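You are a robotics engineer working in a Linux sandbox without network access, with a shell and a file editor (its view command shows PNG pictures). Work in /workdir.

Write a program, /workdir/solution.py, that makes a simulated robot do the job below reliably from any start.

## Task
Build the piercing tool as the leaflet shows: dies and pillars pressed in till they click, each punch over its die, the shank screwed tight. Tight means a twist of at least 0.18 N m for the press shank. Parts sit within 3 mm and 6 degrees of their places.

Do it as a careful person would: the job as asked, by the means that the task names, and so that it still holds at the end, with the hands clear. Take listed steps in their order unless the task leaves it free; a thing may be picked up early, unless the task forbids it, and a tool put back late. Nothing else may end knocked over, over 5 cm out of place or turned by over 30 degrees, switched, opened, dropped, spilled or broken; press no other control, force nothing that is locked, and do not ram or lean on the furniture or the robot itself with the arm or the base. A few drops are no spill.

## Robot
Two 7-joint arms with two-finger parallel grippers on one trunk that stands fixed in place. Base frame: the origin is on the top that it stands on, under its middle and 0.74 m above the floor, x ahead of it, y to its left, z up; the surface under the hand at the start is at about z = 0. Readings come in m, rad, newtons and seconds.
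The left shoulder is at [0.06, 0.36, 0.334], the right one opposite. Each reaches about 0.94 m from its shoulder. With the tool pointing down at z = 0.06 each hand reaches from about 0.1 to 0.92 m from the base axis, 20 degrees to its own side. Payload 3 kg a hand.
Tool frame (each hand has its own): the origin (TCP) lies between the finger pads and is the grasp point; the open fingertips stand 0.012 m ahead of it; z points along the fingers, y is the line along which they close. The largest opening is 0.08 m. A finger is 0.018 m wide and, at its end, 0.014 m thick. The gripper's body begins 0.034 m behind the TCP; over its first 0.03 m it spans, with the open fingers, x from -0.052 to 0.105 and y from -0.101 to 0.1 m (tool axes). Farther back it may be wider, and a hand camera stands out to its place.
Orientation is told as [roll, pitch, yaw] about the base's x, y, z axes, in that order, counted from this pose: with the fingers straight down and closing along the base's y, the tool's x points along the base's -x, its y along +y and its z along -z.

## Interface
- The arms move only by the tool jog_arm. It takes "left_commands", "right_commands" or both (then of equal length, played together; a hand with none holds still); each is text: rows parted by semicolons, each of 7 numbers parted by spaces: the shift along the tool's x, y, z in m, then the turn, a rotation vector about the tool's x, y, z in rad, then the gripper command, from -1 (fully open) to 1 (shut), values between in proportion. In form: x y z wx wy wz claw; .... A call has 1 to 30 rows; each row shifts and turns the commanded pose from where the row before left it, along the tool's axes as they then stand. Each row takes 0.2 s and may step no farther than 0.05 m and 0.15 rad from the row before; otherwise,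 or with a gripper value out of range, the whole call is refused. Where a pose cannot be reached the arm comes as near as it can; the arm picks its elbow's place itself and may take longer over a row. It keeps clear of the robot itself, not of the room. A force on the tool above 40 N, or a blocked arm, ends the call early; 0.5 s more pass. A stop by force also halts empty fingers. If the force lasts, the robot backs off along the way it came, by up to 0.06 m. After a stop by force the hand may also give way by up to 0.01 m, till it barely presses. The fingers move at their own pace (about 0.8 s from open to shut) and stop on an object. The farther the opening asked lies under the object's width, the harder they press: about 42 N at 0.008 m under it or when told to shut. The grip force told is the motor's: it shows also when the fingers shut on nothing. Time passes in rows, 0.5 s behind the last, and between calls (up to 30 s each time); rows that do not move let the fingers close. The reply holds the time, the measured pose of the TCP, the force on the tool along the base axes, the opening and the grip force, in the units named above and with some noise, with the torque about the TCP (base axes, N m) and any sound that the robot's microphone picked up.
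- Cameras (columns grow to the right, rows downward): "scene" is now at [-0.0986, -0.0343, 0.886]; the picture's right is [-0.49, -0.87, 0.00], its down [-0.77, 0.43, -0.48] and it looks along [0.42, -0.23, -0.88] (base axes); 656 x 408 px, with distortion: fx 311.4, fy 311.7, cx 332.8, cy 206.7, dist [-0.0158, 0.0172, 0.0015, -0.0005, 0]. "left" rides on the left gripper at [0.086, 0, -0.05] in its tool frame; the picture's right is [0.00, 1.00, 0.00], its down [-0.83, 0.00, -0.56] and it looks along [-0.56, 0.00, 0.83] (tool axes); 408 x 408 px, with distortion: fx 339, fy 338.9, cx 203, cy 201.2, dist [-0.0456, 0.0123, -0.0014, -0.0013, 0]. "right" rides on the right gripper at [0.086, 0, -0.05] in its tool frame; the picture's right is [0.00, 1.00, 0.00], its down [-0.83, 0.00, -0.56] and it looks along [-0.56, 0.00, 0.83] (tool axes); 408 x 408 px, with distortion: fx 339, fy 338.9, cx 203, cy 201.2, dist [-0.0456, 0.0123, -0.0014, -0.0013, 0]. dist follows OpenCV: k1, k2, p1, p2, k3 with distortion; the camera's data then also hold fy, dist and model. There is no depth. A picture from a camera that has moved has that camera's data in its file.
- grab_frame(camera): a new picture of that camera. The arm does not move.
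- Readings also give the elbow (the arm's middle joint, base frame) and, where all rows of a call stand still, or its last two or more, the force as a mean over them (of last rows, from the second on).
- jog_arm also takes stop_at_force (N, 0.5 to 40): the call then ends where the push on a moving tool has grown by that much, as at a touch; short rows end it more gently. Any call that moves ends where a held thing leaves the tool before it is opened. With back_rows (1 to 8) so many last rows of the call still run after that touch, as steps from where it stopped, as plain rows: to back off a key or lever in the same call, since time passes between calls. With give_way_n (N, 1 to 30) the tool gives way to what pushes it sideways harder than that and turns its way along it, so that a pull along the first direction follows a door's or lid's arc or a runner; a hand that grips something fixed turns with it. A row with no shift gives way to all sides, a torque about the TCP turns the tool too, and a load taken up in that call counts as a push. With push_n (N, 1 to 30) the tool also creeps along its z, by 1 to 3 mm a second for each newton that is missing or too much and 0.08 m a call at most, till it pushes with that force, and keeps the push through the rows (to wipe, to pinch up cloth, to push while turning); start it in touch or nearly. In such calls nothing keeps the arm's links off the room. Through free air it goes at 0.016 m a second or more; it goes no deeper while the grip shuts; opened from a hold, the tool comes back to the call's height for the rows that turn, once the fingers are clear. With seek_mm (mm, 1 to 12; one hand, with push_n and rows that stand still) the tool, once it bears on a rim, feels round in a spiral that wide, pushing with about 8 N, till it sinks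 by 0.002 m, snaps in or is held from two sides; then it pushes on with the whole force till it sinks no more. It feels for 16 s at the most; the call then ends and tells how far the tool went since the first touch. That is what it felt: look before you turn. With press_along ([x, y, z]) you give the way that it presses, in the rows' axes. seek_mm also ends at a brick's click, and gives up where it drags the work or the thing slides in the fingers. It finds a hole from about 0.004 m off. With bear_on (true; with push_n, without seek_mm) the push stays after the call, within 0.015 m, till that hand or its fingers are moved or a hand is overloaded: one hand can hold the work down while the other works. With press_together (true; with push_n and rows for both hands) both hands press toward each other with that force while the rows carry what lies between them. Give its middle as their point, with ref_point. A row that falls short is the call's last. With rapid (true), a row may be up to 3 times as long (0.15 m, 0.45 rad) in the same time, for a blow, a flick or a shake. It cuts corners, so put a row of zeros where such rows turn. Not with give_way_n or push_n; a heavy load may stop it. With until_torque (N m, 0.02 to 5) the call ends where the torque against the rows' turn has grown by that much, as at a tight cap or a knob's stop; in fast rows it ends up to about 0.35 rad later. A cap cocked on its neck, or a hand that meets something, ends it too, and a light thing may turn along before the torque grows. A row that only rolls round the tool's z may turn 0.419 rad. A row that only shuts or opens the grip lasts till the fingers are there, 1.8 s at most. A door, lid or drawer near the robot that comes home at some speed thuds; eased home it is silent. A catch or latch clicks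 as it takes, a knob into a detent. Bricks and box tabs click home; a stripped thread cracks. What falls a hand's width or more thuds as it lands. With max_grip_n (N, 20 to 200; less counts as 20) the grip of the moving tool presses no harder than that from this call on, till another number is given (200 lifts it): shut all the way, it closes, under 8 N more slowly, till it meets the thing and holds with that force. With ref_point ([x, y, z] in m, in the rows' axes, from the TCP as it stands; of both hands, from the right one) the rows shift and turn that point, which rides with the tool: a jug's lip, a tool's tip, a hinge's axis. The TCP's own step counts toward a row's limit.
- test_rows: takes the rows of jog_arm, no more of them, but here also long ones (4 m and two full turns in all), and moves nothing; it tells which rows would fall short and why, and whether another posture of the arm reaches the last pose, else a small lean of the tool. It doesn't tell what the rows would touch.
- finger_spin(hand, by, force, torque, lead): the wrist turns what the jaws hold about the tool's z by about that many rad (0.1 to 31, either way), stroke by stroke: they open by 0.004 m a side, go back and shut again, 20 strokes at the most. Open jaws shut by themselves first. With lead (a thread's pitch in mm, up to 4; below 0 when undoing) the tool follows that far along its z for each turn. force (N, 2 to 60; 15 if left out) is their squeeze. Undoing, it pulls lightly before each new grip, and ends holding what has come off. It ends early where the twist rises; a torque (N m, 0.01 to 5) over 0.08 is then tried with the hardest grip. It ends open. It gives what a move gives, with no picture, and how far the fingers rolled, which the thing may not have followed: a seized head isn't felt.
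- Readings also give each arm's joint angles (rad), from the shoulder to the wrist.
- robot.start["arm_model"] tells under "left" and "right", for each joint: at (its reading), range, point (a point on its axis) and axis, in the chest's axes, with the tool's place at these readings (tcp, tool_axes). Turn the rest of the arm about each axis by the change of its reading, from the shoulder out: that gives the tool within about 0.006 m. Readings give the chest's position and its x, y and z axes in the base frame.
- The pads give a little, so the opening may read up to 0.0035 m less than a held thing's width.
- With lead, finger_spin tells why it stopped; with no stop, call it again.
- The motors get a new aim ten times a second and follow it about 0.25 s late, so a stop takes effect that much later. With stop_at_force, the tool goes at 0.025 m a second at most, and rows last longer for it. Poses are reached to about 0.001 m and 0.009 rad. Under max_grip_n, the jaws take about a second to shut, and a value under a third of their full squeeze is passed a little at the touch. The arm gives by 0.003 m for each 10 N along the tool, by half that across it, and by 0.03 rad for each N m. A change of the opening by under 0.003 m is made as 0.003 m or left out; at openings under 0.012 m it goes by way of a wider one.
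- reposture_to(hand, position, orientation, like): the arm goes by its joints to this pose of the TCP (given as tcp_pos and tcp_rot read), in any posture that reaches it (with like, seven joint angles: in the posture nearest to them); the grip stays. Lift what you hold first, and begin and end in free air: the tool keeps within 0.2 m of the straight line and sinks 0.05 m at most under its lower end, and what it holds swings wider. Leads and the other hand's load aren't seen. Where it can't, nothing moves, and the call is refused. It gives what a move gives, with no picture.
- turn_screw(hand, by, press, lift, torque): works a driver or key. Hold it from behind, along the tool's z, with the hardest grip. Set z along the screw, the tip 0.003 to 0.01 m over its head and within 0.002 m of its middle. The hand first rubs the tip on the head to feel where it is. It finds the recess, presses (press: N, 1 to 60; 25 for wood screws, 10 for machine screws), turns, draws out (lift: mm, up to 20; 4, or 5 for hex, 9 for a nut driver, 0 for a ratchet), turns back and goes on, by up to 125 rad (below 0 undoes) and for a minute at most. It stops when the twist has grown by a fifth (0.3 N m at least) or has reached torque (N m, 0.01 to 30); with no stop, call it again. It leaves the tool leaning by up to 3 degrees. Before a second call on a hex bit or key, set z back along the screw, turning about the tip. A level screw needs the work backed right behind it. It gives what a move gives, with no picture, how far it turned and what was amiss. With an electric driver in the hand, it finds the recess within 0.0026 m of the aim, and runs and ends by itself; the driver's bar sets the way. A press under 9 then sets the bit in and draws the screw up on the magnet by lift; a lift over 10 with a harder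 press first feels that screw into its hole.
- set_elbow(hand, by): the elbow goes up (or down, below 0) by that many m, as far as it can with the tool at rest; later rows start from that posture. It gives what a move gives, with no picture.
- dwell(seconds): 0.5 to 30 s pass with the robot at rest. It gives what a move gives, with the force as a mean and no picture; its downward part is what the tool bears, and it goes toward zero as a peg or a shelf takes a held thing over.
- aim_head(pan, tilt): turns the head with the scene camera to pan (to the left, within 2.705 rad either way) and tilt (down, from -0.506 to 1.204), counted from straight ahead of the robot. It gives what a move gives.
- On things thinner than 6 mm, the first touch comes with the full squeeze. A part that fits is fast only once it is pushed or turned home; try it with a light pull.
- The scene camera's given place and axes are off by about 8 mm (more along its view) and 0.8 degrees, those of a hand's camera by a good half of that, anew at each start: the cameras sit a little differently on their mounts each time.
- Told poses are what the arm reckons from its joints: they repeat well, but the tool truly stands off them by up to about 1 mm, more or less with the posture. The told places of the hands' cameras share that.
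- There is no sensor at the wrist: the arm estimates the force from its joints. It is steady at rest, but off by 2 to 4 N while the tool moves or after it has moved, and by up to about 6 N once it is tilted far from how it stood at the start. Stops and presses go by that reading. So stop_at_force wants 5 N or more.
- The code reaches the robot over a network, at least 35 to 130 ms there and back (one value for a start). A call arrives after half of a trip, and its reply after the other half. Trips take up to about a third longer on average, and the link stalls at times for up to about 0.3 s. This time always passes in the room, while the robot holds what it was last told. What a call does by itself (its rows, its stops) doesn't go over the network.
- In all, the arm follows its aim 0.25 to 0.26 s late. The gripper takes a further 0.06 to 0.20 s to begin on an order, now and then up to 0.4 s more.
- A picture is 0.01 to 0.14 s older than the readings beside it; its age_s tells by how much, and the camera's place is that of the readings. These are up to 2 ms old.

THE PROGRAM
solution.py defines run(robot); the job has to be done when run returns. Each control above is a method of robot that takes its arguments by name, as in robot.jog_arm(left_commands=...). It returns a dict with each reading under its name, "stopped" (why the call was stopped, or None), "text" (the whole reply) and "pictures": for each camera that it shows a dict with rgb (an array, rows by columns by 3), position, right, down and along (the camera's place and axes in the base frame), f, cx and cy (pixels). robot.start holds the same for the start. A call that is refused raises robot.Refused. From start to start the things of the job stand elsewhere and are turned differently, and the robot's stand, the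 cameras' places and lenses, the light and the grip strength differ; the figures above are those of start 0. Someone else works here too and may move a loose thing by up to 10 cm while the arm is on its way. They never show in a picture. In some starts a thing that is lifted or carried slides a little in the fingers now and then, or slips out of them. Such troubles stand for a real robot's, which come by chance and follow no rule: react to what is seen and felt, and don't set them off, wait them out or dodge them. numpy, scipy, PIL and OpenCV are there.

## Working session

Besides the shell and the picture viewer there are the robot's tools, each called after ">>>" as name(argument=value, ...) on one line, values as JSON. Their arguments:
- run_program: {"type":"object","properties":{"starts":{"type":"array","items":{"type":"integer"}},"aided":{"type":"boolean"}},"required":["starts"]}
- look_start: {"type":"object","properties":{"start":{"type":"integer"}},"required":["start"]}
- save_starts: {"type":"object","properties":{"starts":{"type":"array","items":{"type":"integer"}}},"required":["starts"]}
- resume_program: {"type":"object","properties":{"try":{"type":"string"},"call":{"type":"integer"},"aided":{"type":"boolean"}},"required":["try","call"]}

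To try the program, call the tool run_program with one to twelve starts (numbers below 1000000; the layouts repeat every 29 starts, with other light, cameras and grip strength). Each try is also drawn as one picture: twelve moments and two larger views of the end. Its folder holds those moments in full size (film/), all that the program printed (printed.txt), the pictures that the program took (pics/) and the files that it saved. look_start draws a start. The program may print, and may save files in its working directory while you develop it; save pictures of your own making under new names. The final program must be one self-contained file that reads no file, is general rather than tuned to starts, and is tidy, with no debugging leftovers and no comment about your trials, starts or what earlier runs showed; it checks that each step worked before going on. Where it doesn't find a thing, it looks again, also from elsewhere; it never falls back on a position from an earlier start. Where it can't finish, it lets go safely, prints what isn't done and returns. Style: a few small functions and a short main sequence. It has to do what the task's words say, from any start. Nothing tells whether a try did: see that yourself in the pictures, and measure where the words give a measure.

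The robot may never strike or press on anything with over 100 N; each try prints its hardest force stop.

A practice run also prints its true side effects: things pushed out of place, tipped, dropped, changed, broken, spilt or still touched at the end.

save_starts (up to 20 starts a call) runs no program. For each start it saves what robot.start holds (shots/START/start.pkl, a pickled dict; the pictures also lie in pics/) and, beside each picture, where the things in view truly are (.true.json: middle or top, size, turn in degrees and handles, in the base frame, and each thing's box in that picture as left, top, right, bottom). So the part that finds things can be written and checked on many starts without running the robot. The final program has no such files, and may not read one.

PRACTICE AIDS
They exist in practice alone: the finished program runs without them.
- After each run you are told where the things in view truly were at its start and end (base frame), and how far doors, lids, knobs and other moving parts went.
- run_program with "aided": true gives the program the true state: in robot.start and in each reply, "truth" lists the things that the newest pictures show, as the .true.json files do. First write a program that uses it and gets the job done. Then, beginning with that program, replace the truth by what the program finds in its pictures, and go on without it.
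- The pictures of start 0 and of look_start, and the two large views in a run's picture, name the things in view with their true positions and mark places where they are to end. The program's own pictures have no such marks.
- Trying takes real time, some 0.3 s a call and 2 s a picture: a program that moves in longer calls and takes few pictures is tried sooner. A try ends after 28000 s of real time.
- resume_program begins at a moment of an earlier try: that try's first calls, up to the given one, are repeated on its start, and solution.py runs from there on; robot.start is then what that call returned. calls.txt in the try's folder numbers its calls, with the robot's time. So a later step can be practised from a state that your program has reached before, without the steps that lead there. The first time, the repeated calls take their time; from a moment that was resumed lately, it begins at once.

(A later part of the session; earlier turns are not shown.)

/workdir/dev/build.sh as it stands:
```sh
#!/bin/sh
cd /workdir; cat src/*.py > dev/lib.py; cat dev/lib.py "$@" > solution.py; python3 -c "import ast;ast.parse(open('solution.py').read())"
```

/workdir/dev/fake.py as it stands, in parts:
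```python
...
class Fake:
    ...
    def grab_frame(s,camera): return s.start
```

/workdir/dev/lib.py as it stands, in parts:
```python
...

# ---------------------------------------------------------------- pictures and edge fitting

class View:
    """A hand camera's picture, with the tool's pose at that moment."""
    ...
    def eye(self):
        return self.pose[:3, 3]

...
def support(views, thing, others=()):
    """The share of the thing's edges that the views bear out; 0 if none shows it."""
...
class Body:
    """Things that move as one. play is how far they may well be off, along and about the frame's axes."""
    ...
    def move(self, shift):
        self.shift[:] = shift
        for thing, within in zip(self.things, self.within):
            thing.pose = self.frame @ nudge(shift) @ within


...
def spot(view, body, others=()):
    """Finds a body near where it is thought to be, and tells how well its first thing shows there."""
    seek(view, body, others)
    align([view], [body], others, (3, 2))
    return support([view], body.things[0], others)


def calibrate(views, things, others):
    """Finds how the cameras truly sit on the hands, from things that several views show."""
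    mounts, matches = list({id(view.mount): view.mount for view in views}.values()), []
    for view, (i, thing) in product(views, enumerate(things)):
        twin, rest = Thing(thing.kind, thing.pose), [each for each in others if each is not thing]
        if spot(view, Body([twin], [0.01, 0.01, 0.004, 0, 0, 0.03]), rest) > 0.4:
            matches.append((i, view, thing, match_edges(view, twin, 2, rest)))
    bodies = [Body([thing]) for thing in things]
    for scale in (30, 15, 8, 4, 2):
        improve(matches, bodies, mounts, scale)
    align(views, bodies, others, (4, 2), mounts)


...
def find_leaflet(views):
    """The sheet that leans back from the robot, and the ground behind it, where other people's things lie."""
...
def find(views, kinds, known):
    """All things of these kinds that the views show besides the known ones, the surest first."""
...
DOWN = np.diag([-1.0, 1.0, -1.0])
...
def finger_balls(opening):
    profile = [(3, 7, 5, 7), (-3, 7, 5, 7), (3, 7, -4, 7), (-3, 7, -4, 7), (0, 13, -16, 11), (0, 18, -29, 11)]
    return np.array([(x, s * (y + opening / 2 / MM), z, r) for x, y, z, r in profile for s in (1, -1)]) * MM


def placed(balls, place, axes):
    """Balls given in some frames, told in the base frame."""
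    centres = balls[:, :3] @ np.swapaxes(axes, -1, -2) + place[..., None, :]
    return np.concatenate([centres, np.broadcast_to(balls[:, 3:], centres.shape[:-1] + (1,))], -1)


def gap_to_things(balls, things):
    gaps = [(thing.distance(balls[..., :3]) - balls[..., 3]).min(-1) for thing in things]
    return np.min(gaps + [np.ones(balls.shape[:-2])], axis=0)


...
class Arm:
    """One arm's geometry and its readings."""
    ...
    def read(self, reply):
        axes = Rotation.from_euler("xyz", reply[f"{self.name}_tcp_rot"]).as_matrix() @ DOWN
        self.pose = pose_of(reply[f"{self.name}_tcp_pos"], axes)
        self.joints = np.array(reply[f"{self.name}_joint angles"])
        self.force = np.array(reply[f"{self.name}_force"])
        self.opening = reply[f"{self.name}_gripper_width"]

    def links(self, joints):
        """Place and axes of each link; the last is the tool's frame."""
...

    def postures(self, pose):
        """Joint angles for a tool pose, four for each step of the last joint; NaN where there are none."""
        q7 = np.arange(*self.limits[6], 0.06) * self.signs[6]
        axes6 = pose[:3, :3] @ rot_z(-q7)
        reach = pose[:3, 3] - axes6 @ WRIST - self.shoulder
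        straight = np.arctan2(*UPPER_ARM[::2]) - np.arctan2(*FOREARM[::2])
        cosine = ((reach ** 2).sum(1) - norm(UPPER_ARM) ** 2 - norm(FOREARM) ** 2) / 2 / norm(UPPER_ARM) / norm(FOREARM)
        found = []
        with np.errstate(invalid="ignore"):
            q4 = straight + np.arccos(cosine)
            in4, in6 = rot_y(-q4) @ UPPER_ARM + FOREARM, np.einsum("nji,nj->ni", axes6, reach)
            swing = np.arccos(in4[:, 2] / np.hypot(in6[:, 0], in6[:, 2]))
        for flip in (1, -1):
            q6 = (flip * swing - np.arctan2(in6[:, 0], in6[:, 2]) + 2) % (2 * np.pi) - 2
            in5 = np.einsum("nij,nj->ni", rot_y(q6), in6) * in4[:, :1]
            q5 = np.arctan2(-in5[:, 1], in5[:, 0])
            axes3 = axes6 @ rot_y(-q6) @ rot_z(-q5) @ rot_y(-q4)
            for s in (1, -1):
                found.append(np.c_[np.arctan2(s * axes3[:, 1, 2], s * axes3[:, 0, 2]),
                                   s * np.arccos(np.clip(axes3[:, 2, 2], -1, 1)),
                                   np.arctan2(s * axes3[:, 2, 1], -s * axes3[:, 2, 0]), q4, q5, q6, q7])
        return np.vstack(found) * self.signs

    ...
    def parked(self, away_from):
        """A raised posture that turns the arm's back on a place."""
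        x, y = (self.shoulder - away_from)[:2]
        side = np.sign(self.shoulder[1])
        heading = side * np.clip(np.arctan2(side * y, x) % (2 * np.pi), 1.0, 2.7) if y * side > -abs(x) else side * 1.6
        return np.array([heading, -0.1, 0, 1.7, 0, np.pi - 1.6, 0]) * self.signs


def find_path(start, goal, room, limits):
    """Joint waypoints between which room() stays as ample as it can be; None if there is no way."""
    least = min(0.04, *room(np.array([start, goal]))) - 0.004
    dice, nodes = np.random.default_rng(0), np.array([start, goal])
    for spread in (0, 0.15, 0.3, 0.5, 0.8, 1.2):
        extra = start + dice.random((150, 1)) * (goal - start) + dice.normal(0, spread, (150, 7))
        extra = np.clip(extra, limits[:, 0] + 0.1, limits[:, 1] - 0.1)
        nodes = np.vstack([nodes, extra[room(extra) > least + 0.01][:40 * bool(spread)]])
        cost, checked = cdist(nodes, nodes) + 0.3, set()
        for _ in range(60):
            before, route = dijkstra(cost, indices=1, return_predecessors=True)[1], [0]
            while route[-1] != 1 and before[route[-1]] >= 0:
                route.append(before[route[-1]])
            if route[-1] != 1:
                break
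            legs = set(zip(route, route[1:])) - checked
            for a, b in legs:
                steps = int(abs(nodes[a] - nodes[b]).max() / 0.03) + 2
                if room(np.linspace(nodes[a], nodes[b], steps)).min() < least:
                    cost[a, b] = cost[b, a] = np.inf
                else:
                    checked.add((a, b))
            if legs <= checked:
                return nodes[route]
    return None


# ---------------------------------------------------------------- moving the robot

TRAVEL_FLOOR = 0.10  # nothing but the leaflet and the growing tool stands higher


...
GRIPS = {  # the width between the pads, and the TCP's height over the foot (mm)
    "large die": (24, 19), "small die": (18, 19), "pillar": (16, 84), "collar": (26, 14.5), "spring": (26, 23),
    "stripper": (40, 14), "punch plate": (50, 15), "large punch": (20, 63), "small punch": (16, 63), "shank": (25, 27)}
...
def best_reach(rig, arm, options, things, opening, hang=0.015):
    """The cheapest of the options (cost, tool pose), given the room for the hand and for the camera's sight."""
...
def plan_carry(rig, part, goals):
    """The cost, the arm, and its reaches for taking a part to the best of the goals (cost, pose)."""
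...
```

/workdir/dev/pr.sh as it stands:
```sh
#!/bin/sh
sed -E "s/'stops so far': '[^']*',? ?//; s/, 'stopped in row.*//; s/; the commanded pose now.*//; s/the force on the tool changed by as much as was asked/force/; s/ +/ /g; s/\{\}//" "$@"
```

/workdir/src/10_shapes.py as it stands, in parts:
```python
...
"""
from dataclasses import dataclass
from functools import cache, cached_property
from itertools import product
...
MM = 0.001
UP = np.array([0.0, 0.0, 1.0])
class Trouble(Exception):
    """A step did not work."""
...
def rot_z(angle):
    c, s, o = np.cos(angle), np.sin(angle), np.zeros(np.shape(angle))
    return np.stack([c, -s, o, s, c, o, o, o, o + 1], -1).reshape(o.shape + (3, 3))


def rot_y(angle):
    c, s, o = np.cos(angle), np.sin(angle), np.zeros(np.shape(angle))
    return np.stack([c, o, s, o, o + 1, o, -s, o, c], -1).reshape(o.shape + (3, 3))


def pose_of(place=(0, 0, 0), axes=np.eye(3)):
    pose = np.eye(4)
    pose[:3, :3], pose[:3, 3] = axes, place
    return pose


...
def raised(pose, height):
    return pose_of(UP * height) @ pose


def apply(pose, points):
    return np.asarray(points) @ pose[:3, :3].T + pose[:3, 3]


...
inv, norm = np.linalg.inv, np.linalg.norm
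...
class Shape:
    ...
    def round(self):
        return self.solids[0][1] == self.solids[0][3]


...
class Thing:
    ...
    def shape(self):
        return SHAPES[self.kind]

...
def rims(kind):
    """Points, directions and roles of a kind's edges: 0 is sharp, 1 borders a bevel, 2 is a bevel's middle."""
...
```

```bash
cd /workdir
python3 - <<'E'
s=open('src/30_arm.py').read()
a=s.index("def find_path")
s=s[:a]+'''def find_path(start, goal, room, limits):
    """Joint waypoints between which room() is ample, but for near the ends; None if there is no way."""
    def spare(joints):
        return room(joints) - np.minimum(0.035, (at_ends + 0.04 * cdist(joints, nodes[:2])).min(1))

    dice, nodes = np.random.default_rng(0), np.array([start, goal])
    at_ends = room(nodes) - 0.006
    for spread in (0, 0.15, 0.3, 0.5, 0.8, 1.2):
        extra = start + dice.uniform(-0.2, 1.2, (200, 1)) * (goal - start) + dice.normal(0, spread, (200, 7))
        extra = np.clip(extra, limits[:, 0] + 0.03, limits[:, 1] - 0.03)
        nodes = np.vstack([nodes, extra[spare(extra) > 0.01][:50 * bool(spread)]])
        cost, checked = cdist(nodes, nodes) + 0.3, set()
        for _ in range(60):
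            before, route = dijkstra(cost, indices=1, return_predecessors=True)[1], [0]
            while route[-1] != 1 and before[route[-1]] >= 0:
                route.append(before[route[-1]])
            if route[-1] != 1:
                break
            legs = set(zip(route, route[1:])) - checked
            for a, b in legs:
                steps = int(abs(nodes[a] - nodes[b]).max() / 0.03) + 2
                if spare(np.linspace(nodes[a], nodes[b], steps)).min() < 0:
                    cost[a, b] = cost[b, a] = np.inf
                else:
                    checked.add((a, b))
            if legs <= checked:
                return nodes[route]
    return None


'''
s=s.replace('''    def postures(self''','''    def tip_balls(self):
        """The fingers and what they hold, in the tool's frame."""
        points = apply(self.load.pose, rims(self.load.kind)[::11, :3]) if self.load else np.zeros((0, 3))
        return np.vstack([finger_balls(self.opening), np.c_[points, np.zeros(len(points))]])

    def postures(self''')
open('src/30_arm.py','w').write(s)
E
cat > src/40_rig.py <<'E'
# ---------------------------------------------------------------- moving the robot

TRAVEL_FLOOR = 0.10  # nothing but the leaflet and the growing tool stands higher


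class Rig:
    """The robot, the fixed frame round it, and the loose things on the top, of which some are built in."""

    def __init__(self, robot):
        self.robot, self.reply = robot, robot.start
        self.arms = [Arm(name, robot.start) for name in ("left", "right")]
        self.frame = [Thing("mast foot", np.eye(4)), Thing("mast", pose_of((-0.007, 0, 0.11), rot_y(-0.2)))]
        self.frame += [Thing("arm base", pose_of(arm.shoulder * [1, 1, 0])) for arm in self.arms]
        self.things, self.built, self.floor = [], [], 0.27

    def other(self, arm):
        return self.arms[arm is self.arms[0]]

    def around(self, *left_out):
        return [thing for thing in self.frame + self.things if thing not in left_out]

    def call(self, control, **arguments):
        """Calls a control, takes in the readings, and tells why it was stopped."""
        try:
            self.reply = getattr(self.robot, control)(**arguments)
        except self.robot.Refused as refusal:
            raise Trouble(f"{control} was refused: {refusal}") from None
        for arm in self.arms:
            arm.read(self.reply)
        return self.reply["stopped"]

    def jog(self, arm, rows, **options):
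        text = ";".join(" ".join(f"{value:.5f}" for value in (*row, arm.claw)) for row in rows)
        return self.call("jog_arm", **{f"{arm.name}_commands": text}, **options)

    def grip(self, arm, opening):
        if (claw := max(1 - opening / 0.04, -1)) != arm.claw:
            arm.claw = claw
            self.jog(arm, [np.zeros(6)])

    def slide(self, arm, pose, step=0.02, **options):
        """Moves the tool straight to a pose; tells whether it got there."""
        change = inv(arm.aim) @ pose
        turn = Rotation.from_matrix(change[:3, :3]).as_rotvec()
        count = int(max(norm(change[:3, 3]) / step, norm(turn) / 0.08)) + 1
        rows = [(*Rotation.from_rotvec(-turn * i / count).apply(change[:3, 3] / count), *turn / count)
                for i in range(count)]
        stopped = any(self.jog(arm, rows[first:first + 30], **options) for first in range(0, count, 30))
        miss = arm.pose[:3, 3] - pose[:3, 3]
        arm.aim = arm.pose if stopped or norm(miss) > 0.004 else pose_of(0.25 * miss) @ pose
        return not stopped and norm(miss) < 0.004

    def lift(self, arm, height):
        self.slide(arm, raised(arm.aim, max(height - arm.aim[2, 3], 0)), 0.012)

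    def travel(self, arm, goal):
        """Goes to a posture by a way above all loose things, with the other arm parked."""
        def room(joints):
            tip, balls = placed(arm.tip_balls(), *arm.links(joints)[-1]), arm.balls(joints)
            hand, whole = np.concatenate([tip, balls[6]], -2), np.concatenate([tip, *balls[2:]], -2)
            return np.min([arm.room(joints, self.frame, other), gap_to_things(hand, self.around()),
                           (whole[..., 2] - whole[..., 3]).min(-1) - self.floor], axis=0)

        other = np.vstack(self.other(arm).balls(self.other(arm).joints))
        path = find_path(arm.joints, goal, room, arm.limits)
        if path is None:
            raise Trouble(f"there is no way for the {arm.name} arm")
        for a, b in zip(path, path[1:]):
            for joints in np.linspace(a, b, int((abs(b - a) / [1, 1, 1, 1, 1.5, 1.5, 3]).max()) + 2)[1:]:
                place, axes = arm.links(joints)[-1]
                stopped = self.call("reposture_to", hand=arm.name, position=place.tolist(), like=joints.tolist(),
                                    orientation=Rotation.from_matrix(axes @ DOWN).as_euler("xyz").tolist())
                arm.aim = arm.pose if stopped else pose_of(place, axes)
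                if stopped:
                    raise Trouble(f"the {arm.name} arm was stopped: {stopped}")

    def park(self, arm, away_from):
        goal = arm.parked(away_from)
        if abs(goal - arm.joints).max() > 0.3:
            self.travel(arm, goal)

    def go(self, arm, posture):
        """Takes the other arm out of the way, then travels."""
        self.park(self.other(arm), arm.links(posture)[-1][0])
        self.travel(arm, posture)

    def stance(self, arm, poses):
        """The cost and the posture, at the first of the tool poses, of best passing through them all."""
        joints = np.array([arm.postures(pose) for pose in poses])
        with np.errstate(invalid="ignore"):
            slack = arm.slack(joints).min(0)
            usable = (slack > 0.03) & (abs(np.diff(joints, axis=0)).max((0, 2), initial=0) < 1.2)
        if not usable.any():
            return np.inf, None
        joints, slack, other = joints[:, usable], slack[usable], self.other(arm)
        room = arm.room(joints, self.frame, np.vstack(other.balls(other.parked(poses[0][:3, 3])))).min(0)
        cost = 2 * lack(slack, 0.03, 0.4) + 5 * lack(room, 0.008, 0.07) + 0.1 * (joints[0][:, [2, 4]] ** 2).sum(1)
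        cost += 0.08 * norm(joints[0] - arm.joints, axis=1)
        return cost.min(), joints[0, cost.argmin()]

    def look(self, arm):
        self.call("dwell", seconds=0.5)
        return View(self.robot.grab_frame(camera=arm.name)["pictures"][arm.name], arm)


def lack(value, least, ample):
    """0 for an ample value, rising to 1 at the least that will do, and endless below it."""
    return np.where(value < least, np.inf, np.maximum((ample - value) / (ample - least), 0) ** 2)


E
cat > src/60_looking.py <<'E'
# ---------------------------------------------------------------- looking about

KIT = {"shoe": 1, "holder": 1, "large die": 1, "small die": 1, "pillar": 2, "collar": 2, "stripper": 1, "spring": 2,
       "punch plate": 1, "large punch": 1, "small punch": 1, "shank": 1}
LOOKOUTS = [(0.33, 0.5), (0.62, 0.45), (0.55, 0.15), (0.33, 0.22), (0.12, 0.14), (0.3, -0.05)]  # the left arm's


def look_down(rig, arm, places, height=0.48):
    """Views straight down on those of the places that the arm can get over."""
    views = []
    for x, y in places:
        poses = [pose_of((x, y, height), rot_z(turn) @ DOWN) @ inv(arm.camera) for turn in TURNS[::2]]
        cost, posture = min((rig.stance(arm, [pose]) for pose in poses), key=lambda stance: stance[0])
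        if cost < np.inf:
            with suppress(Trouble):
                rig.go(arm, posture)
                views.append(rig.look(arm))
    return views


def look_everywhere(rig, offset=(0, 0)):
    return [view for arm in rig.arms
            for view in look_down(rig, arm, (LOOKOUTS + np.array(offset)) * [1, np.sign(arm.shoulder[1])])]


def missing(rig):
    known = [thing.kind for thing in rig.things] + [arm.load.kind for arm in rig.arms if arm.load]
    return [kind for kind, count in KIT.items() if known.count(kind) < count]


def take_stock(rig, views):
    """Adds those of the missing things that the views show."""
    for thing in find(views, [kind for kind in missing(rig) if kind != "pillar"], rig.around()):
        if thing.kind in missing(rig):
            rig.things.append(thing)
    for holder in (thing for thing in rig.things if thing.kind == "holder"):
        for x, _ in holder.shape.holes[:2]:
            pillar = Thing("pillar", holder.pose @ pose_of((x * MM, 0, 0.005)))
            vacant = all(norm(thing.place - pillar.place) > 0.01 for thing in rig.things)
            if vacant and "pillar" in missing(rig) and support(views, pillar, rig.around()) > 0.2:
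                rig.things.append(pillar)


def survey(rig):
    """Raises both hands, then finds the leaflet, the cameras' errors and the kit."""
    for arm in rig.arms:
        rig.lift(arm, 0.4)
    for arm in sorted(rig.arms, key=lambda arm: -abs(arm.pose[1, 3])):
        rig.park(arm, np.array([0.4, 0, 0]))
    views = look_everywhere(rig)
    rig.frame += find_leaflet(views)
    calibrate(views, find(views, ["shoe", "punch plate", "holder"], rig.frame), rig.frame)
    take_stock(rig, views)
    if missing(rig):
        take_stock(rig, views + look_everywhere(rig, (0.06, 0.07)))
    rig.floor = TRAVEL_FLOOR


def search(rig, kind, near, arm):
    """Looks for a lost thing, first round a place and then everywhere."""
    rounds = [partial(look_down, rig, each, near[:2] + np.array(offsets), 0.4)
              for offsets in ([(0, 0)], [(0.1, 0), (-0.05, 0.1), (-0.05, -0.1)]) for each in (arm, rig.other(arm))]
    views = []
    for look in rounds + [partial(look_everywhere, rig)]:
        if kind in missing(rig):
            views += look()
            take_stock(rig, views)


def tune_camera(rig, arm):
    """Finds a camera's place on its hand closely, by turning the hand over a plate."""
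    def spin(plate):
        cost, postures, other = -0.3 * (plate.kind == "shoe"), [], rig.other(arm)
        for height, rolls in ((0.24, (1.3, -0.8, -2.9)), (0.15, (-2.9, -0.8, 1.3))):
            stances = [rig.stance(arm, [pose_of(plate.place * [1, 1, 0] + UP * height, rot_z(turn) @ DOWN)])
                       for turn in TURNS[::6]]
            extra, posture = min(stances, key=lambda stance: stance[0])
            if extra == np.inf:
                return np.inf, plate, []
            cost, postures = cost + extra, postures + [np.r_[posture[:6], roll] for roll in rolls]
        room = arm.room(np.array(postures), rig.frame, np.vstack(other.balls(other.parked(plate.place))))
        return cost + lack(room.min(), 0.02, 0.06), plate, postures

    cost, plate, postures = min((spin(thing) for thing in rig.things if thing not in rig.built[1:]
                                 and not thing.shape.round), key=lambda choice: choice[0])
    views = []
    for posture in postures if cost < np.inf else []:
        with suppress(Trouble):
            rig.go(arm, posture)
            views.append(rig.look(arm))
    if len(views) > 2:
        calibrate(views, [plate], rig.around())


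E
cat > src/70_handling.py <<'E'
# ---------------------------------------------------------------- handling parts

SEEN = 0.3  # the support at which a thing counts as being there


def recheck(rig, arm, thing, play=0.005):
    """Brings a loose thing's place up to date; if it has gone, it is searched for."""
    body = Body([thing], [play, play, 0, 0, 0, 0 if thing.shape.round else 8 * play])
    if spot(rig.look(arm), body, rig.around()) < (0.6 * SEEN if thing.kind == "pillar" else SEEN):
        rig.things.remove(thing)
        rig.lift(arm, 0.16)
        search(rig, thing.kind, thing.place, arm)
        raise Trouble(f"the {thing.kind} is not where it was")


def take(rig, arm, part, reach):
    """Grips a part and lifts it."""
    (width, hang), grip = np.array(GRIPS[part.kind]) * MM, inv(part.pose) @ reach.tool
    rig.grip(arm, width + 0.014)
    rig.go(arm, reach.posture)
    hover = arm.aim[2, 3]
    recheck(rig, arm, part)
    rig.slide(arm, raised(part.pose @ grip, part.shape.height - hang + 0.024), 0.012)
    recheck(rig, arm, part, 0.002)
    if rig.slide(arm, part.pose @ grip, 0.005, stop_at_force=10):
        rig.grip(arm, 0)
    if abs(arm.opening - width) > 0.004:
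        rig.grip(arm, width + 0.014)
        rig.lift(arm, hover)
        raise Trouble(f"the fingers missed the {part.kind}")
    rig.things.remove(part)
    arm.load = Thing(part.kind, inv(arm.pose) @ part.pose)
    arm.load.pose[1, 3] = 0
    rig.slide(arm, raised(arm.aim, 0.024), 0.005)
    rig.lift(arm, hover)
    check_hold(rig, arm)


def check_hold(rig, arm):
    if arm.opening < 0.004:
        kind, arm.load = arm.load.kind, None
        rig.grip(arm, 0.08)
        search(rig, kind, arm.pose[:3, 3], arm)
        raise Trouble(f"the {kind} slipped out")


def see_load(rig, arm, view, play):
    """Finds how the part now sits in the fingers, where it may have slid, and turned about the pads."""
    for scale in (play, 4 * play):
        part = Thing(arm.load.kind, view.tool @ arm.load.pose)
        body = Body([part], np.array([scale, 0.0003, scale, 0.004, 40 * scale, 0.01 * (not part.shape.round)]), view.tool)
        if spot(view, body) > SEEN:
            arm.load.pose = inv(view.tool) @ part.pose
            return part
    raise Trouble(f"the {arm.load.kind} can't be made out in the fingers")


def see_host(rig, view, host, hiding, play):
    """The pose, as this view tells it, of the shoe or the plate that takes a part."""
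    body = Body(rig.built if host.kind == "shoe" else [host], [play, play, 0.001, 0, 0, 6 * play])
    if spot(view, body, rig.around() + hiding) < SEEN:
        body.move(np.zeros(6))
        raise Trouble(f"the {host.kind} is not where it was")
    pose = host.pose
    body.move(body.shift * [1, 1, 0, 0, 0, 1])
    return pose


def insert(rig, arm, host, goal, depth):
    """Lines the held part up with a goal (in the host's frame) and lowers it there, the last depth in its guide."""
    def line_up(play, aside=0):
        check_hold(rig, arm)
        view = rig.look(arm)
        part = see_load(rig, arm, view, play)
        target = see_host(rig, view, host, [part], 2 * play) @ goal @ pose_of((aside, 0, 0))
        rig.slide(arm, raised(target, depth + 0.003) @ inv(arm.load.pose), 0.005, stop_at_force=10)
        return target @ inv(arm.load.pose), norm((target[:3, 3] - part.place)[:2])

    line_up(0.003)
    for aside in np.array([0, 0, 0.6, -0.6, 1.2, -1.2]) * MM:
        tool, off = line_up(0.0007, aside)
        if off > 0.0012:
            tool, off = line_up(0.0007, aside)
        rig.slide(arm, raised(tool, max(depth - 0.007, 0)), 0.0006, stop_at_force=7)
        if arm.pose[2, 3] < tool[2, 3] + depth - 0.004:
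            rig.slide(arm, tool, 0.0025, stop_at_force=8)
            return
        rig.slide(arm, raised(tool, depth + 0.003), 0.003)
    raise Trouble(f"the {arm.load.kind} won't go in")


def let_go(rig, arm):
    """Opens the fingers a little and raises the hand; returns the part."""
    part = Thing(arm.load.kind, arm.pose @ arm.load.pose)
    rig.grip(arm, GRIPS[part.kind][0] * MM + 0.008)
    arm.load = None
    rig.things.append(part)
    rig.slide(arm, raised(arm.aim, 0.02), 0.005)
    rig.lift(arm, max(0.145, arm.aim[2, 3] + 0.02))
    return part


def plan_touch(rig, part, point):
    """The arm and the reach for setting the shut fingertips on a point of a part's top."""
    options = [(8 * abs(slant), pose_of(point, rot_z(turn) @ rot_y(slant) @ DOWN)
                @ pose_of((0.006 * np.sign(slant), 0, -0.013)))
               for turn in TURNS for slant in (0, 0.25, -0.25, 0.5, -0.5)]
    things = [thing for thing in rig.things if thing is not part]
    arm, reach = min(((arm, best_reach(rig, arm, options, things, 0)) for arm in rig.arms), key=lambda each: each[1].cost)
    if reach.posture is None:
        raise Trouble(f"no hand reaches the top of the {part.kind}")
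    return arm, reach


def press_home(rig, part):
    """Presses on a part with the shut fingertips, slowly harder, till it clicks."""
    arm, reach = plan_touch(rig, part, apply(part.pose, UP * part.shape.height))
    rig.grip(arm, 0)
    rig.go(arm, reach.posture)
    hover = arm.aim[2, 3]
    rig.slide(arm, raised(reach.tool, 0.012), 0.012)
    rig.slide(arm, raised(reach.tool, -0.004), 0.001, stop_at_force=6)
    touch, clicked = arm.aim, False
    for depth in np.arange(2, 17, 1.5) * MM:
        rig.jog(arm, [np.r_[-UP @ touch[:3, :3] * 0.0005, 0, 0, 0]] * 3)
        if (clicked := "snap" in str(rig.reply.get("heard"))) or rig.reply["stopped"]:
            break
    arm.aim = arm.pose
    rig.lift(arm, hover)
    if not clicked:
        raise Trouble(f"the {part.kind} did not click")


def screw_tight(rig, arm):
    for _ in range(4):
        rig.call("finger_spin", hand=arm.name, by=20, force=25, torque=0.25, lead=1.25)
        print(rig.reply["text"][-700:])
    arm.aim, arm.claw = arm.pose, 0


E
cat > src/80_job.py <<'E'
# ---------------------------------------------------------------- the job

@dataclass
class Step:
    """A part, its place along the shoe, and its foot's height as it meets its guide, is let go, and is home (mm)."""
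    kind: str
    x: float
    mouth: float
    release: float
    seat: float
    fixing: str = ""


STEPS = [Step("large die", -16, 20, 14, 9, "press"), Step("small die", 16, 20, 14, 9, "press"),
         Step("pillar", -52, 20, 7, 4, "press"), Step("pillar", 52, 20, 7, 4, "press"),
         Step("collar", -52, 98, 53, 20), Step("collar", 52, 98, 53, 20),
         Step("stripper", 0, 98, 40, 32),
         Step("spring", -52, 98, 44, 42), Step("spring", 52, 98, 44, 42),
         Step("punch plate", 0, 98, 71, 70),
         Step("large punch", -16, 86, 37, 34), Step("small punch", 16, 86, 37, 34),
         Step("shank", 0, 106, 104, 96, "screw")]


def fit(rig, step, tuned):
    """Fetches the step's part and builds it in."""
    host = [thing for thing in rig.built if thing.kind in ("shoe", "punch plate")][-1]
    def at(height):
        return host.pose @ pose_of((step.x * MM, 0, height * MM - host.place[2]))

    goals = [(0.04 * extra, at(step.release + extra)) for extra in range(0, 1 if step.fixing else 21, 5)]
    parts = [thing for thing in rig.things if thing.kind == step.kind and thing not in rig.built]
    if not parts:
        raise Trouble(f"no {step.kind} is to be seen")
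    cost, arm, fetch, put, part = min(((*plan_carry(rig, part, goals), part) for part in parts), key=lambda plan: plan[0])
    if arm is None:
        raise Trouble(f"no hand can bring the {step.kind} to its place")
    if arm not in tuned:
        tune_camera(rig, arm)
        tuned.append(arm)
    goal = put.tool @ inv(fetch.tool) @ part.pose
    within = inv(host.pose) @ goal
    take(rig, arm, part, fetch)
    rig.go(arm, put.posture)
    if step.fixing == "screw":
        with suppress(Trouble):
            insert(rig, arm, host, within, 0.002)
        screw_tight(rig, arm)
    else:
        insert(rig, arm, host, within, step.mouth * MM - goal[2, 3])
    part = let_go(rig, arm)
    part.pose = at(step.seat)
    if step.fixing == "press":
        press_home(rig, part)
    else:
        body = Body([part], [0.0005, 0.0005, 0.005, 0, 0, 0])
        print("seated", spot(rig.look(arm), body, rig.around()), body.shift)
        part.pose = at(step.seat)
    rig.built.append(part)


def run(robot):
    rig, tuned = Rig(robot), []
    survey(rig)
    rig.built = [thing for thing in rig.things if thing.kind == "shoe"]
    for step in STEPS:
        for attempt in range(3):
            try:
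                fit(rig, step, tuned)
                break
            except Trouble as trouble:
                print(trouble)
                if any(arm.load for arm in rig.arms) or attempt == 2:
                    return
E
sed -i 's/^from dataclasses import dataclass/from contextlib import suppress\nfrom dataclasses import dataclass/; s/import cache, cached_property/import cache, cached_property, partial/' src/10_shapes.py
sed -i 's/^    arm.load = None$/    arm.load = None/' src/70_handling.py
cat > dev/trace.py <<'E'


# ---- development trace (not part of the final program)
import pickle as _pickle, time as _time, re as _re, traceback as _tb
np.set_printoptions(suppress=True,linewidth=200)
_LOG=[];_RIG=[]
def _wrap(owner,name,after=None,before=None):
    f=owner[name] if isinstance(owner,dict) else getattr(owner,name)
    def g(*a,**k):
        if before: before(*a,**k)
        r=f(*a,**k)
        if after: after(r,*a,**k)
        return r
    if isinstance(owner,dict): owner[name]=g
    else: setattr(owner,name,g)
_N=[0]
def _call(r,rig,control,**k):
    _N[0]+=1;rep=rig.reply
    if control=='dwell' and not rep.get('heard'): return
    arm=rig.arms[k.get('hand','left' if 'left_commands' in k else 'right')=='right']
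    extra={q:v for q,v in rep.items() if not any(q.startswith(p) for p in('left','right','chest','head','text','time','truth','pictures','stops so')) and v is not None}
    if 'stopped' in extra: extra['stopped']=_re.sub(r'; the commanded pose.*','',extra['stopped']).replace('the force on the tool changed by as much as was asked','force')
    foot=' foot %s'%((arm.pose@arm.load.pose)[:3,3]*1e3).round(1) if arm.load else ''
    print('    #%d %s %s t%.0f'%(_N[0],control[:3],arm.name[0],rep['time']),(arm.pose[:3,3]*1e3).round(1),'F',arm.force,'w%.1f'%(arm.opening*1e3)+foot,'sl%.2f'%arm.slack(arm.joints),extra or '')
_wrap(Rig,'call',_call)
def _look(rig,arm):
    rig.call('dwell',seconds=.5);r=rig.robot.grab_frame(camera=arm.name);_N[0]+=1;v=View(r['pictures'][arm.name],arm);v.n=len(_LOG);p=dict(r['pictures'][arm.name])
    p['rgb']=cv2.imencode('.png',np.asarray(p['rgb'],np.uint8))[1]
    _LOG.append(dict(call=_N[0],h=arm.name,pic=p,tool=arm.pose.copy(),camera=arm.camera,opening=arm.opening,mount=arm.mount.copy(),truth=r.get('truth'),things=[(t.kind,t.pose.copy()) for t in rig.things],frame=[(t.kind,t.pose.copy()) for t in rig.frame],built=[rig.things.index(t) for t in rig.built if t in rig.things],load=arm.load and (arm.load.kind,arm.load.pose.copy()),spots=[]))
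    return v
Rig.look=_look
def _spot(r,view,body,others=()):
    if _Q[0]: return
    print('   spot v%d'%view.n,body.things[0].kind,'%.2f'%r,(body.shift*1e3).round(1));_LOG[view.n]['spots']+=[(t.kind,t.pose.copy()) for t in body.things]
_Q=[0];_G=globals()
_wrap(_G,'spot',_spot)
def _cal(r,views,things,others):
    _Q[0]=0;print('  cal',[t.kind for t in things],{id(v.mount):(v.mount*1e3).round(1) for v in views}.values(),np.round([support([v],things[0]) for v in views],2))
_wrap(_G,'calibrate',_cal,lambda *a:_Q.__setitem__(0,1))
_wrap(_G,'find',lambda r,*a:print('  find',[(t.kind,round(float(getattr(t,'score',0)),2),(t.place*1e3).round().tolist(),round(float(np.degrees(np.arccos(np.clip(t.pose[2,2],-1,1)))))) for t in r]))
_wrap(_G,'take_stock',lambda r,rig,v:print('  missing',missing(rig)))
_wrap(_G,'fit',None,lambda rig,step,*a:print('==',step.kind,step.x,'call',_N[0],'cpu%.0f'%_time.process_time()))
_wrap(_G,'take',None,lambda rig,arm,part,reach:print('  take',arm.name,part.kind,(part.place*1e3).round(1),'slant %.2f'%np.arccos(min(1,-reach.tool[2,2])),'cost %.1f'%reach.cost))
_init=Trouble.__init__
Trouble.__init__=lambda s,*a:(print('!!',*a),_init(s,*a))[1]
_run=run
def run(robot):
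    try: _run(robot)
    except Exception: print(_tb.format_exc());raise
    finally: _pickle.dump(_LOG,open('log.pkl','wb'));print('end cpu%.0f'%_time.process_time())
E
sh dev/build.sh dev/trace.py; python3 -m pyflakes dev/lib.py 2>/dev/null | head
```

```text
(no output)
```

>>> run_program(starts=[1,8,17], aided=true)

```text
start 1: the program ran to its end; ended at 281 s after 168 calls; force stops 0; side effects: pt die small is still touched; picture: runs/010_start1/film.png
truly, at the start (base frame, m): die shoe middle [0.425, 0.178, 0.01], turned -51.0 degrees; stripper collar middle [0.341, 0.291, 0.006], turned -21.0 degrees; blue die spring middle [0.394, 0.462, 0.014], turned 97.0 degrees; stripper collar middle [0.325, 0.08, 0.006], turned 162.0 degrees; blue die spring middle [0.323, 0.341, 0.014], turned 40.0 degrees; large piercing punch middle [0.292, 0.387, 0.031], turned 126.0 degrees; small piercing punch middle [0.536, 0.237, 0.031], turned 177.0 degrees; black stripper plate middle [0.103, 0.159, 0.005], turned 38.0 degrees; orange punch plate middle [0.232, 0.038, 0.018], turned -6.0 degrees; guide pillar middle [0.558, 0.401, 0.052], turned -128.0 degrees; guide pillar middle [0.526, 0.36, 0.052], turned -128.0 degrees; large die button middle [0.359, 0.374, 0.01], turned -101.0 degrees; small die button middle [0.411, 0.357, 0.01], turned 166.0 degrees; press shank middle [0.576, 0.564, 0.018], turned 161.0 degrees; piercing tool leaflet middle [0.538, -0.045, 0.133], turned -133.0 degrees; pillar and punch holder middle [0.51, 0.34, 0.012], turned -128.0 degrees
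truly, at the end (base frame, m): die shoe middle [0.425, 0.178, 0.01], turned -51.0 degrees; stripper collar middle [0.341, 0.291, 0.006], turned -21.0 degrees; blue die spring middle [0.394, 0.462, 0.014], turned 97.0 degrees; stripper collar middle [0.325, 0.08, 0.006], turned 162.0 degrees; blue die spring middle [0.323, 0.341, 0.014], turned 40.0 degrees; large piercing punch middle [0.292, 0.387, 0.031], turned 126.0 degrees; black stripper plate middle [0.103, 0.159, 0.005], turned 38.0 degrees; orange punch plate middle [0.232, 0.038, 0.018], turned -6.0 degrees; guide pillar middle [0.558, 0.401, 0.052], turned -128.0 degrees; guide pillar middle [0.526, 0.36, 0.052], turned -128.0 degrees; large die button middle [0.415, 0.191, 0.019], turned -108.0 degrees; small die button middle [0.434, 0.168, 0.033], turned 87.0 degrees; press shank middle [0.576, 0.564, 0.018], turned 161.0 degrees; pillar and punch holder middle [0.51, 0.34, 0.012], turned -128.0 degrees; piercing tool leaflet middle [0.538, -0.045, 0.133], turned -133.0 degrees
.   0.5  0.8  0. ]
   spot v28 shoe 0.56 [0.2 0.1 0.4 0.  0.  0.8]
    #147 jog r t257 [433.2 167.9  43.5] F [0.1 0.1 0.3] w16.9 foot [434.  167.1  22.9] sl0.33 
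   spot v29 small die 0.68 [-0.1  0.   0.   0.3  1.2  0. ]
   spot v29 shoe 0.57 [-0.  -0.2  0.1  0.   0.  -1.1]
    #150 jog r t259 [433.2 167.6  43.4] F [-0.6  0.2  0.5] w16.9 foot [434.  166.8  22.8] sl0.33 
    #151 jog r t262 [434.1 166.7  40.7] F [0.6 0.2 0.1] w16.9 foot [434.9 165.8  20.1] sl0.33 {'stopped': 'stopped in row 11 (right hand): force', 'stopped in row 11 (right hand)': "the force on the tool changed by as much as was asked; the commanded pose now lies on the row's line, as far along as the tool got"}
    #152 jog r t263 [433.1 167.7  44.2] F [1.2 1.1 0.7] w16.9 foot [434.1 166.9  23.6] sl0.33 
   spot v30 small die 0.69 [-0.1  0.  -0.   0.4  4.2  0. ]
   spot v30 shoe 0.54 [-0.3  0.2  0.5  0.   0.   0.8]
    #155 jog r t266 [433.9 166.2  44. ] F [0.9 1.8 0. ] w16.9 foot [434.8 165.4  23.4] sl0.33 
   spot v31 small die 0.70 [ 0.   0.  -0.   0.3  1.2  0. ]
   spot v31 shoe 0.58 [ 0.2  0.1  0.5  0.   0.  -0.8]
    #158 jog r t268 [434.  166.2  44. ] F [0.7 1.8 0.2] w16.9 foot [434.9 165.5  23.4] sl0.33 
    #159 jog r t271 [434.5 165.9  39.6] F [0.1 1.  0.7] w16.9 foot [435.4 165.2  19. ] sl0.33 {'stopped': 'stopped in row 13 (right hand): force', 'stopped in row 13 (right hand)': "the force on the tool changed by as much as was asked; the commanded pose now lies on the row's line, as far along as the tool got"}
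    #160 jog r t272 [433.3 165.4  43.9] F [-0.6  0.6  1.4] w16.9 foot [434.2 164.7  23.3] sl0.33 
   spot v32 small die 0.71 [ 0.1 -0.  -0.1  0.3  0.8  0. ]
   spot v32 shoe 0.61 [0.4 0.  0.5 0.  0.  2.8]
    #163 jog r t275 [433.9 168.   43.9] F [1.  0.4 0.9] w16.9 foot [434.8 167.2  23.4] sl0.32 
   spot v33 small die 0.71 [-0.   0.   0.   0.2  1.   0. ]
   spot v33 shoe 0.58 [-0.2 -0.1  0.4  0.   0.  -0.2]
    #166 jog r t277 [433.8 168.   43.9] F [0.7 0.5 0.9] w16.9 foot [434.7 167.2  23.3] sl0.32 
    #167 jog r t280 [433.8 168.2  41.1] F [0.4 1.7 0.8] w16.9 foot [434.7 167.4  20.5] sl0.32 {'stopped': 'stopped in row 11 (right hand): force', 'stopped in row 11 (right hand)': "the force on the tool changed by as much as was asked; the commanded pose now lies on the row's line, as far along as the tool got"}
    #168 jog r t281 [433.7 167.8  43.8] F [-0.4  1.1  0.1] w16.9 foot [434.5 167.2  23.2] sl0.33 
!! the small die won't go in
the small die won't go in
end cpu50

start 8: the program ran to its end; ended at 250 s after 127 calls; force stops 0; side effects: none; picture: runs/010_start8/film.png
truly, at the start (base frame, m): die shoe middle [0.406, -0.17, 0.01], turned -144.0 degrees; stripper collar middle [0.576, -0.432, 0.006], turned 130.0 degrees; blue die spring middle [0.241, -0.234, 0.014], turned -25.0 degrees; blue die spring middle [0.296, -0.276, 0.014], turned -84.0 degrees; large piercing punch middle [0.171, -0.188, 0.031], turned 41.0 degrees; small piercing punch middle [0.35, -0.095, 0.031], turned -131.0 degrees; black stripper plate middle [0.387, -0.417, 0.005], turned 33.0 degrees; orange punch plate middle [0.513, -0.276, 0.018], turned -143.0 degrees; guide pillar middle [0.158, 0.007, 0.052], turned -64.0 degrees; guide pillar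 middle [0.181, -0.039, 0.052], turned -64.0 degrees; large die button middle [0.214, 0.059, 0.01], turned 45.0 degrees; press shank middle [0.321, -0.045, 0.018], turned -43.0 degrees; piercing tool leaflet middle [0.56, -0.021, 0.133], turned -41.0 degrees; pillar and punch holder middle [0.192, -0.063, 0.012], turned -64.0 degrees; reducer leaflet middle [0.605, 0.323, 0.133], turned 135.0 degrees
truly, at the end (base frame, m): die shoe middle [0.406, -0.17, 0.01], turned -144.0 degrees; stripper collar middle [0.576, -0.432, 0.006], turned 130.0 degrees; blue die spring middle [0.241, -0.234, 0.014], turned -25.0 degrees; stripper collar middle [0.282, -0.469, 0.006], turned -26.0 degrees; blue die spring middle [0.296, -0.276, 0.014], turned -84.0 degrees; large piercing punch middle [0.171, -0.188, 0.031], turned 41.0 degrees; small piercing punch middle [0.35, -0.095, 0.031], turned -131.0 degrees; black stripper plate middle [0.387, -0.417, 0.005], turned 33.0 degrees; orange punch plate middle [0.513, -0.276, 0.018], turned -143.0 degrees; guide pillar middle [0.158, 0.007, 0.052], turned -64.0 degrees; guide pillar middle [0.181, -0.039, 0.052], turned -64.0 degrees; large die button middle [0.419, -0.16, 0.02], turned -158.0 degrees; small die button middle [0.259, -0.382, 0.01], turned -55.0 degrees; press shank middle [0.321, -0.045, 0.018], turned -43.0 degrees; piercing tool leaflet middle [0.56, -0.021, 0.133], turned -41.0 degrees; pillar and punch holder middle [0.192, -0.063, 0.012], turned -64.0 degrees
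-161.6   15.5] sl0.48 
    #102 jog r t197 [ 418.1 -160.3   53.2] F [ 0.4  0.5 -0.5] w32.6 sl0.45 
    #103 jog r t200 [ 418.2 -160.1  144.7] F [ 0.9  1.8 -0.2] w32.6 sl0.37 
    #104 jog l t202 [-303.5  738.6  521.1] F [-0.2 -0.5  1.1] w0.0 sl0.58 
    #105 rep r t205 [ 527.1 -351.1  169.3] F [-0.4  1.4 -0.2] w32.6 sl0.60 
    #106 rep r t208 [ 512.9 -616.1  220.2] F [2.2 1.7 0.1] w32.6 sl0.83 
    #107 rep r t210 [ 318.3 -857.1  297.1] F [ 1.3  2.1 -0.7] w32.6 sl1.06 
    #108 rep r t212 [  49.1 -918.   354.5] F [ 0.8  1.8 -0.2] w32.6 sl1.15 
    #109 rep r t215 [-220.4 -831.6  433. ] F [2.1 0.3 0.1] w32.6 sl1.24 
    #110 rep r t217 [-397.6 -615.7  521.3] F [1.3 0.4 0. ] w32.6 sl0.34 
    #111 rep l t220 [179.3 936.6 464.2] F [-0.5 -0.5  0.9] w0.0 sl1.17 
    #112 rep l t223 [652.2 608.1 402.9] F [-0.3  0.  -0.1] w0.0 sl1.20 
    #113 rep l t226 [638.3  -8.  340. ] F [-0.3 -0.4  1.3] w0.0 sl0.90 
    #114 rep l t228 [ 419.3 -160.4  140.5] F [ 0.3 -0.1 -0.1] w0.0 sl0.80 
    #115 jog l t231 [ 418.4 -161.1   52.8] F [-0.3 -0.5  0.7] w0.0 sl0.78 
    #116 jog l t235 [ 418.3 -161.1   41.5] F [ 0.8 -0.4  1.3] w0.0 sl0.78 {'stopped': 'stopped in row 15 (left hand): force', 'stopped in row 15 (left hand)': "the force on the tool changed by as much as was asked; the commanded pose now lies on the row's line, as far along as the tool got"}
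    #117 jog l t236 [ 418.4 -161.2   41.5] F [ 0.4 -0.1  3.2] w0.0 sl0.78 
    #118 jog l t237 [ 418.4 -161.2   41.4] F [-1.1  1.9  7.7] w0.0 sl0.78 
    #119 jog l t239 [ 418.4 -161.2   41.4] F [-1.6  3.  10. ] w0.0 sl0.78 
    #120 jog l t240 [ 418.4 -161.2   41.4] F [-3.2  5.  14.3] w0.0 sl0.78 
    #121 jog l t241 [ 418.4 -161.2   41.4] F [-3.9  5.9 16.5] w0.0 sl0.78 
    #122 jog l t242 [ 418.4 -161.2   41.3] F [-5.2  7.8 20.8] w0.0 sl0.78 
    #123 jog l t243 [ 418.4 -161.2   41.3] F [-5.8  8.7 23.1] w0.0 sl0.78 
    #124 jog l t245 [ 418.4 -161.2   41.3] F [-7.3 10.7 27.4] w0.0 sl0.78 
    #125 jog l t246 [ 418.4 -161.2   41.2] F [-7.7 11.5 29.7] w0.0 sl0.78 
    #126 jog l t247 [ 418.4 -161.2   41.2] F [-9.2 13.3 33.8] w0.0 sl0.78 
    #127 jog l t250 [ 418.9 -160.9  125.2] F [-0.1 -1.  -0.1] w0.0 sl0.80 
!! the large die did not click
the large die did not click
== large die -16 call 127 cpu50
!! no hand can bring the large die to its place
no hand can bring the large die to its place
== large die -16 call 127 cpu51
!! no hand can bring the large die to its place
no hand can bring the large die to its place
end cpu51

start 17: the program ran to its end; ended at 498 s after 286 calls; force stops 0; side effects: none; picture: runs/010_start17/film.png
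truly, at the start (base frame, m): die shoe middle [0.379, -0.198, 0.01], turned 156.0 degrees; stripper collar middle [0.489, -0.571, 0.006], turned -115.0 degrees; blue die spring middle [0.505, -0.315, 0.014], turned -119.0 degrees; stripper collar middle [0.273, -0.242, 0.006], turned 26.0 degrees; blue die spring middle [0.332, -0.38, 0.014], turned 106.0 degrees; large piercing punch middle [0.291, -0.008, 0.031], turned -85.0 degrees; small piercing punch middle [0.114, 0.046, 0.031], turned -131.0 degrees; black stripper plate middle [0.21, -0.317, 0.005], turned 177.0 degrees; orange punch plate middle [0.618, -0.338, 0.018], turned 78.0 degrees; guide pillar middle [0.16, -0.013, 0.052], turned -50.0 degrees; guide pillar middle [0.193, -0.053, 0.052], turned -50.0 degrees; large die button middle [0.1, -0.141, 0.01], turned -123.0 degrees; small die button middle [0.323, -0.28, 0.01], turned -115.0 degrees; press shank middle [0.228, 0.046, 0.018], turned 136.0 degrees; piercing tool leaflet middle [0.53, -0.005, 0.133], turned -37.0 degrees; reducer leaflet middle [0.605, 0.323, 0.133], turned 135.0 degrees
truly, at the end (base frame, m): die shoe middle [0.379, -0.199, 0.01], turned 156.0 degrees; stripper collar middle [0.489, -0.571, 0.006], turned -115.0 degrees; blue die spring middle [0.505, -0.315, 0.014], turned -119.0 degrees; stripper collar middle [0.273, -0.242, 0.006], turned 26.0 degrees; blue die spring middle [0.332, -0.38, 0.014], turned 106.0 degrees; large piercing punch middle [0.291, -0.008, 0.031], turned -85.0 degrees; small piercing punch middle [0.114, 0.046, 0.031], turned -131.0 degrees; black stripper plate middle [0.21, -0.317, 0.005], turned 177.0 degrees; orange punch plate middle [0.618, -0.338, 0.018], turned 78.0 degrees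; guide pillar middle [0.16, -0.013, 0.052], turned -50.0 degrees; guide pillar middle [0.587, -0.21, 0.008], turned 16.0 degrees; large die button middle [0.394, -0.205, 0.019], turned 62.0 degrees; small die button middle [0.364, -0.192, 0.019], turned -107.0 degrees; press shank middle [0.228, 0.046, 0.018], turned 136.0 degrees; pillar and punch holder middle [0.21, -0.073, 0.012], turned -50.0 degrees; piercing tool leaflet middle [0.53, -0.005, 0.133], turned -37.0 degrees
0.0 sl1.10 
    #241 rep l t421 [ 425.7 -219.3  209.1] F [ 1.2  0.7 -1.6] w30.0 sl1.07 
   spot v39 pillar 0.20 [-0.9  1.1  0.   0.   0.   0. ]
    #244 jog l t425 [ 426.3 -220.7  121.7] F [0.8 0.7 1.9] w30.0 sl1.05 
   spot v40 pillar 0.06 [ 0.1 -2.1  0.   0.   0.   0. ]
    #247 jog l t428 [ 426.7 -221.   160. ] F [ 1.2  0.1 -1.1] w30.0 sl1.09 
    #248 rep l t430 [ 390.  -240.8  310. ] F [ 0.7  1.2 -1. ] w30.0 sl0.91 
  find []
  missing ['pillar']
    #251 rep l t434 [693.6 204.3 364.7] F [0.1 0.8 0.4] w30.0 sl0.97 
    #252 rep l t437 [573.1 696.6 418.7] F [ 0.  -0.5 -0.3] w30.0 sl1.04 
    #253 rep l t440 [163.8 922.6 471.6] F [ 1.1 -1.1 -0.2] w30.0 sl1.09 
    #254 rep l t443 [-243.1  788.4  521.1] F [ 1.6  0.1 -0.5] w30.0 sl0.87 
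    #255 rep r t446 [   0.1 -861.9  439.2] F [ 1.3 -0.8 -1.8] w79.9 sl0.91 
    #256 rep r t448 [ 428.  -657.9  366.9] F [ 0.1  0.2 -1.7] w79.9 sl1.10 
    #257 rep r t451 [ 469.3 -219.1  309.1] F [0.6 1.7 0. ] w79.9 sl0.99 
  find []
  missing ['pillar']
    #260 rep r t455 [ 428.3 -659.9  366.6] F [ 0.1  1.1 -0.8] w79.9 sl1.11 
    #261 rep r t458 [   0.  -862.2  438.8] F [0.2 1.6 0. ] w79.9 sl1.12 
    #262 rep r t461 [-414.2 -584.9  520.2] F [ 0.8  1.1 -1.1] w79.9 sl0.29 
    #263 rep l t463 [312.8 909.3 450.7] F [-0.3  1.5 -1. ] w30.0 sl1.07 
    #264 rep l t466 [726.5 451.2 374.9] F [ 2.  -0.7 -0.6] w30.0 sl1.00 
    #265 rep l t469 [ 547.9 -181.7  308.8] F [ 0.4 -1.8 -0.1] w30.0 sl0.50 
    #268 rep l t473 [ 419.2 -118.7  309.6] F [ 1.1 -1.3  0.4] w30.0 sl0.98 
    #271 rep l t476 [ 413.9 -297.8  308.7] F [ 0.8 -1.1 -0.8] w30.0 sl0.55 
  find []
  missing []
!! the pillar is not where it was
the pillar is not where it was
== pillar -52 call 273 cpu54
  take left pillar [193.3 -52.8   5. ] slant 0.00 cost 0.5
    #274 rep r t481 [-148.7 -841.4  520.9] F [0.7 0.5 0. ] w79.9 sl0.93 
    #275 rep l t484 [ 260.9 -232.6  380.9] F [ 1.  -2.  -0.1] w30.0 sl1.20 
    #276 rep l t487 [193.4 -52.3 208.8] F [1.2 0.6 1.2] w30.0 sl0.47 
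   spot v46 pillar 0.21 [-0.3 -0.6  0.   0.   0.   0. ]
    #279 jog l t491 [192.4 -53.3 122.8] F [ 0.   0.9 -0.4] w30.0 sl0.44 
   spot v47 pillar 0.08 [-0.  -0.1  0.   0.   0.   0. ]
    #282 jog l t494 [191.9 -53.  159.7] F [ 0.4  0.1 -1.3] w30.0 sl0.43 
    #283 rep l t496 [153.1 -70.5 221.9] F [ 0.2  1.5 -1.5] w30.0 sl0.59 
    #284 rep l t497 [156.8 -74.8 309.4] F [ 0.9  1.  -1. ] w30.0 sl0.76 
  find []
  missing []
!! the pillar is not where it was
the pillar is not where it was
end cpu56
```

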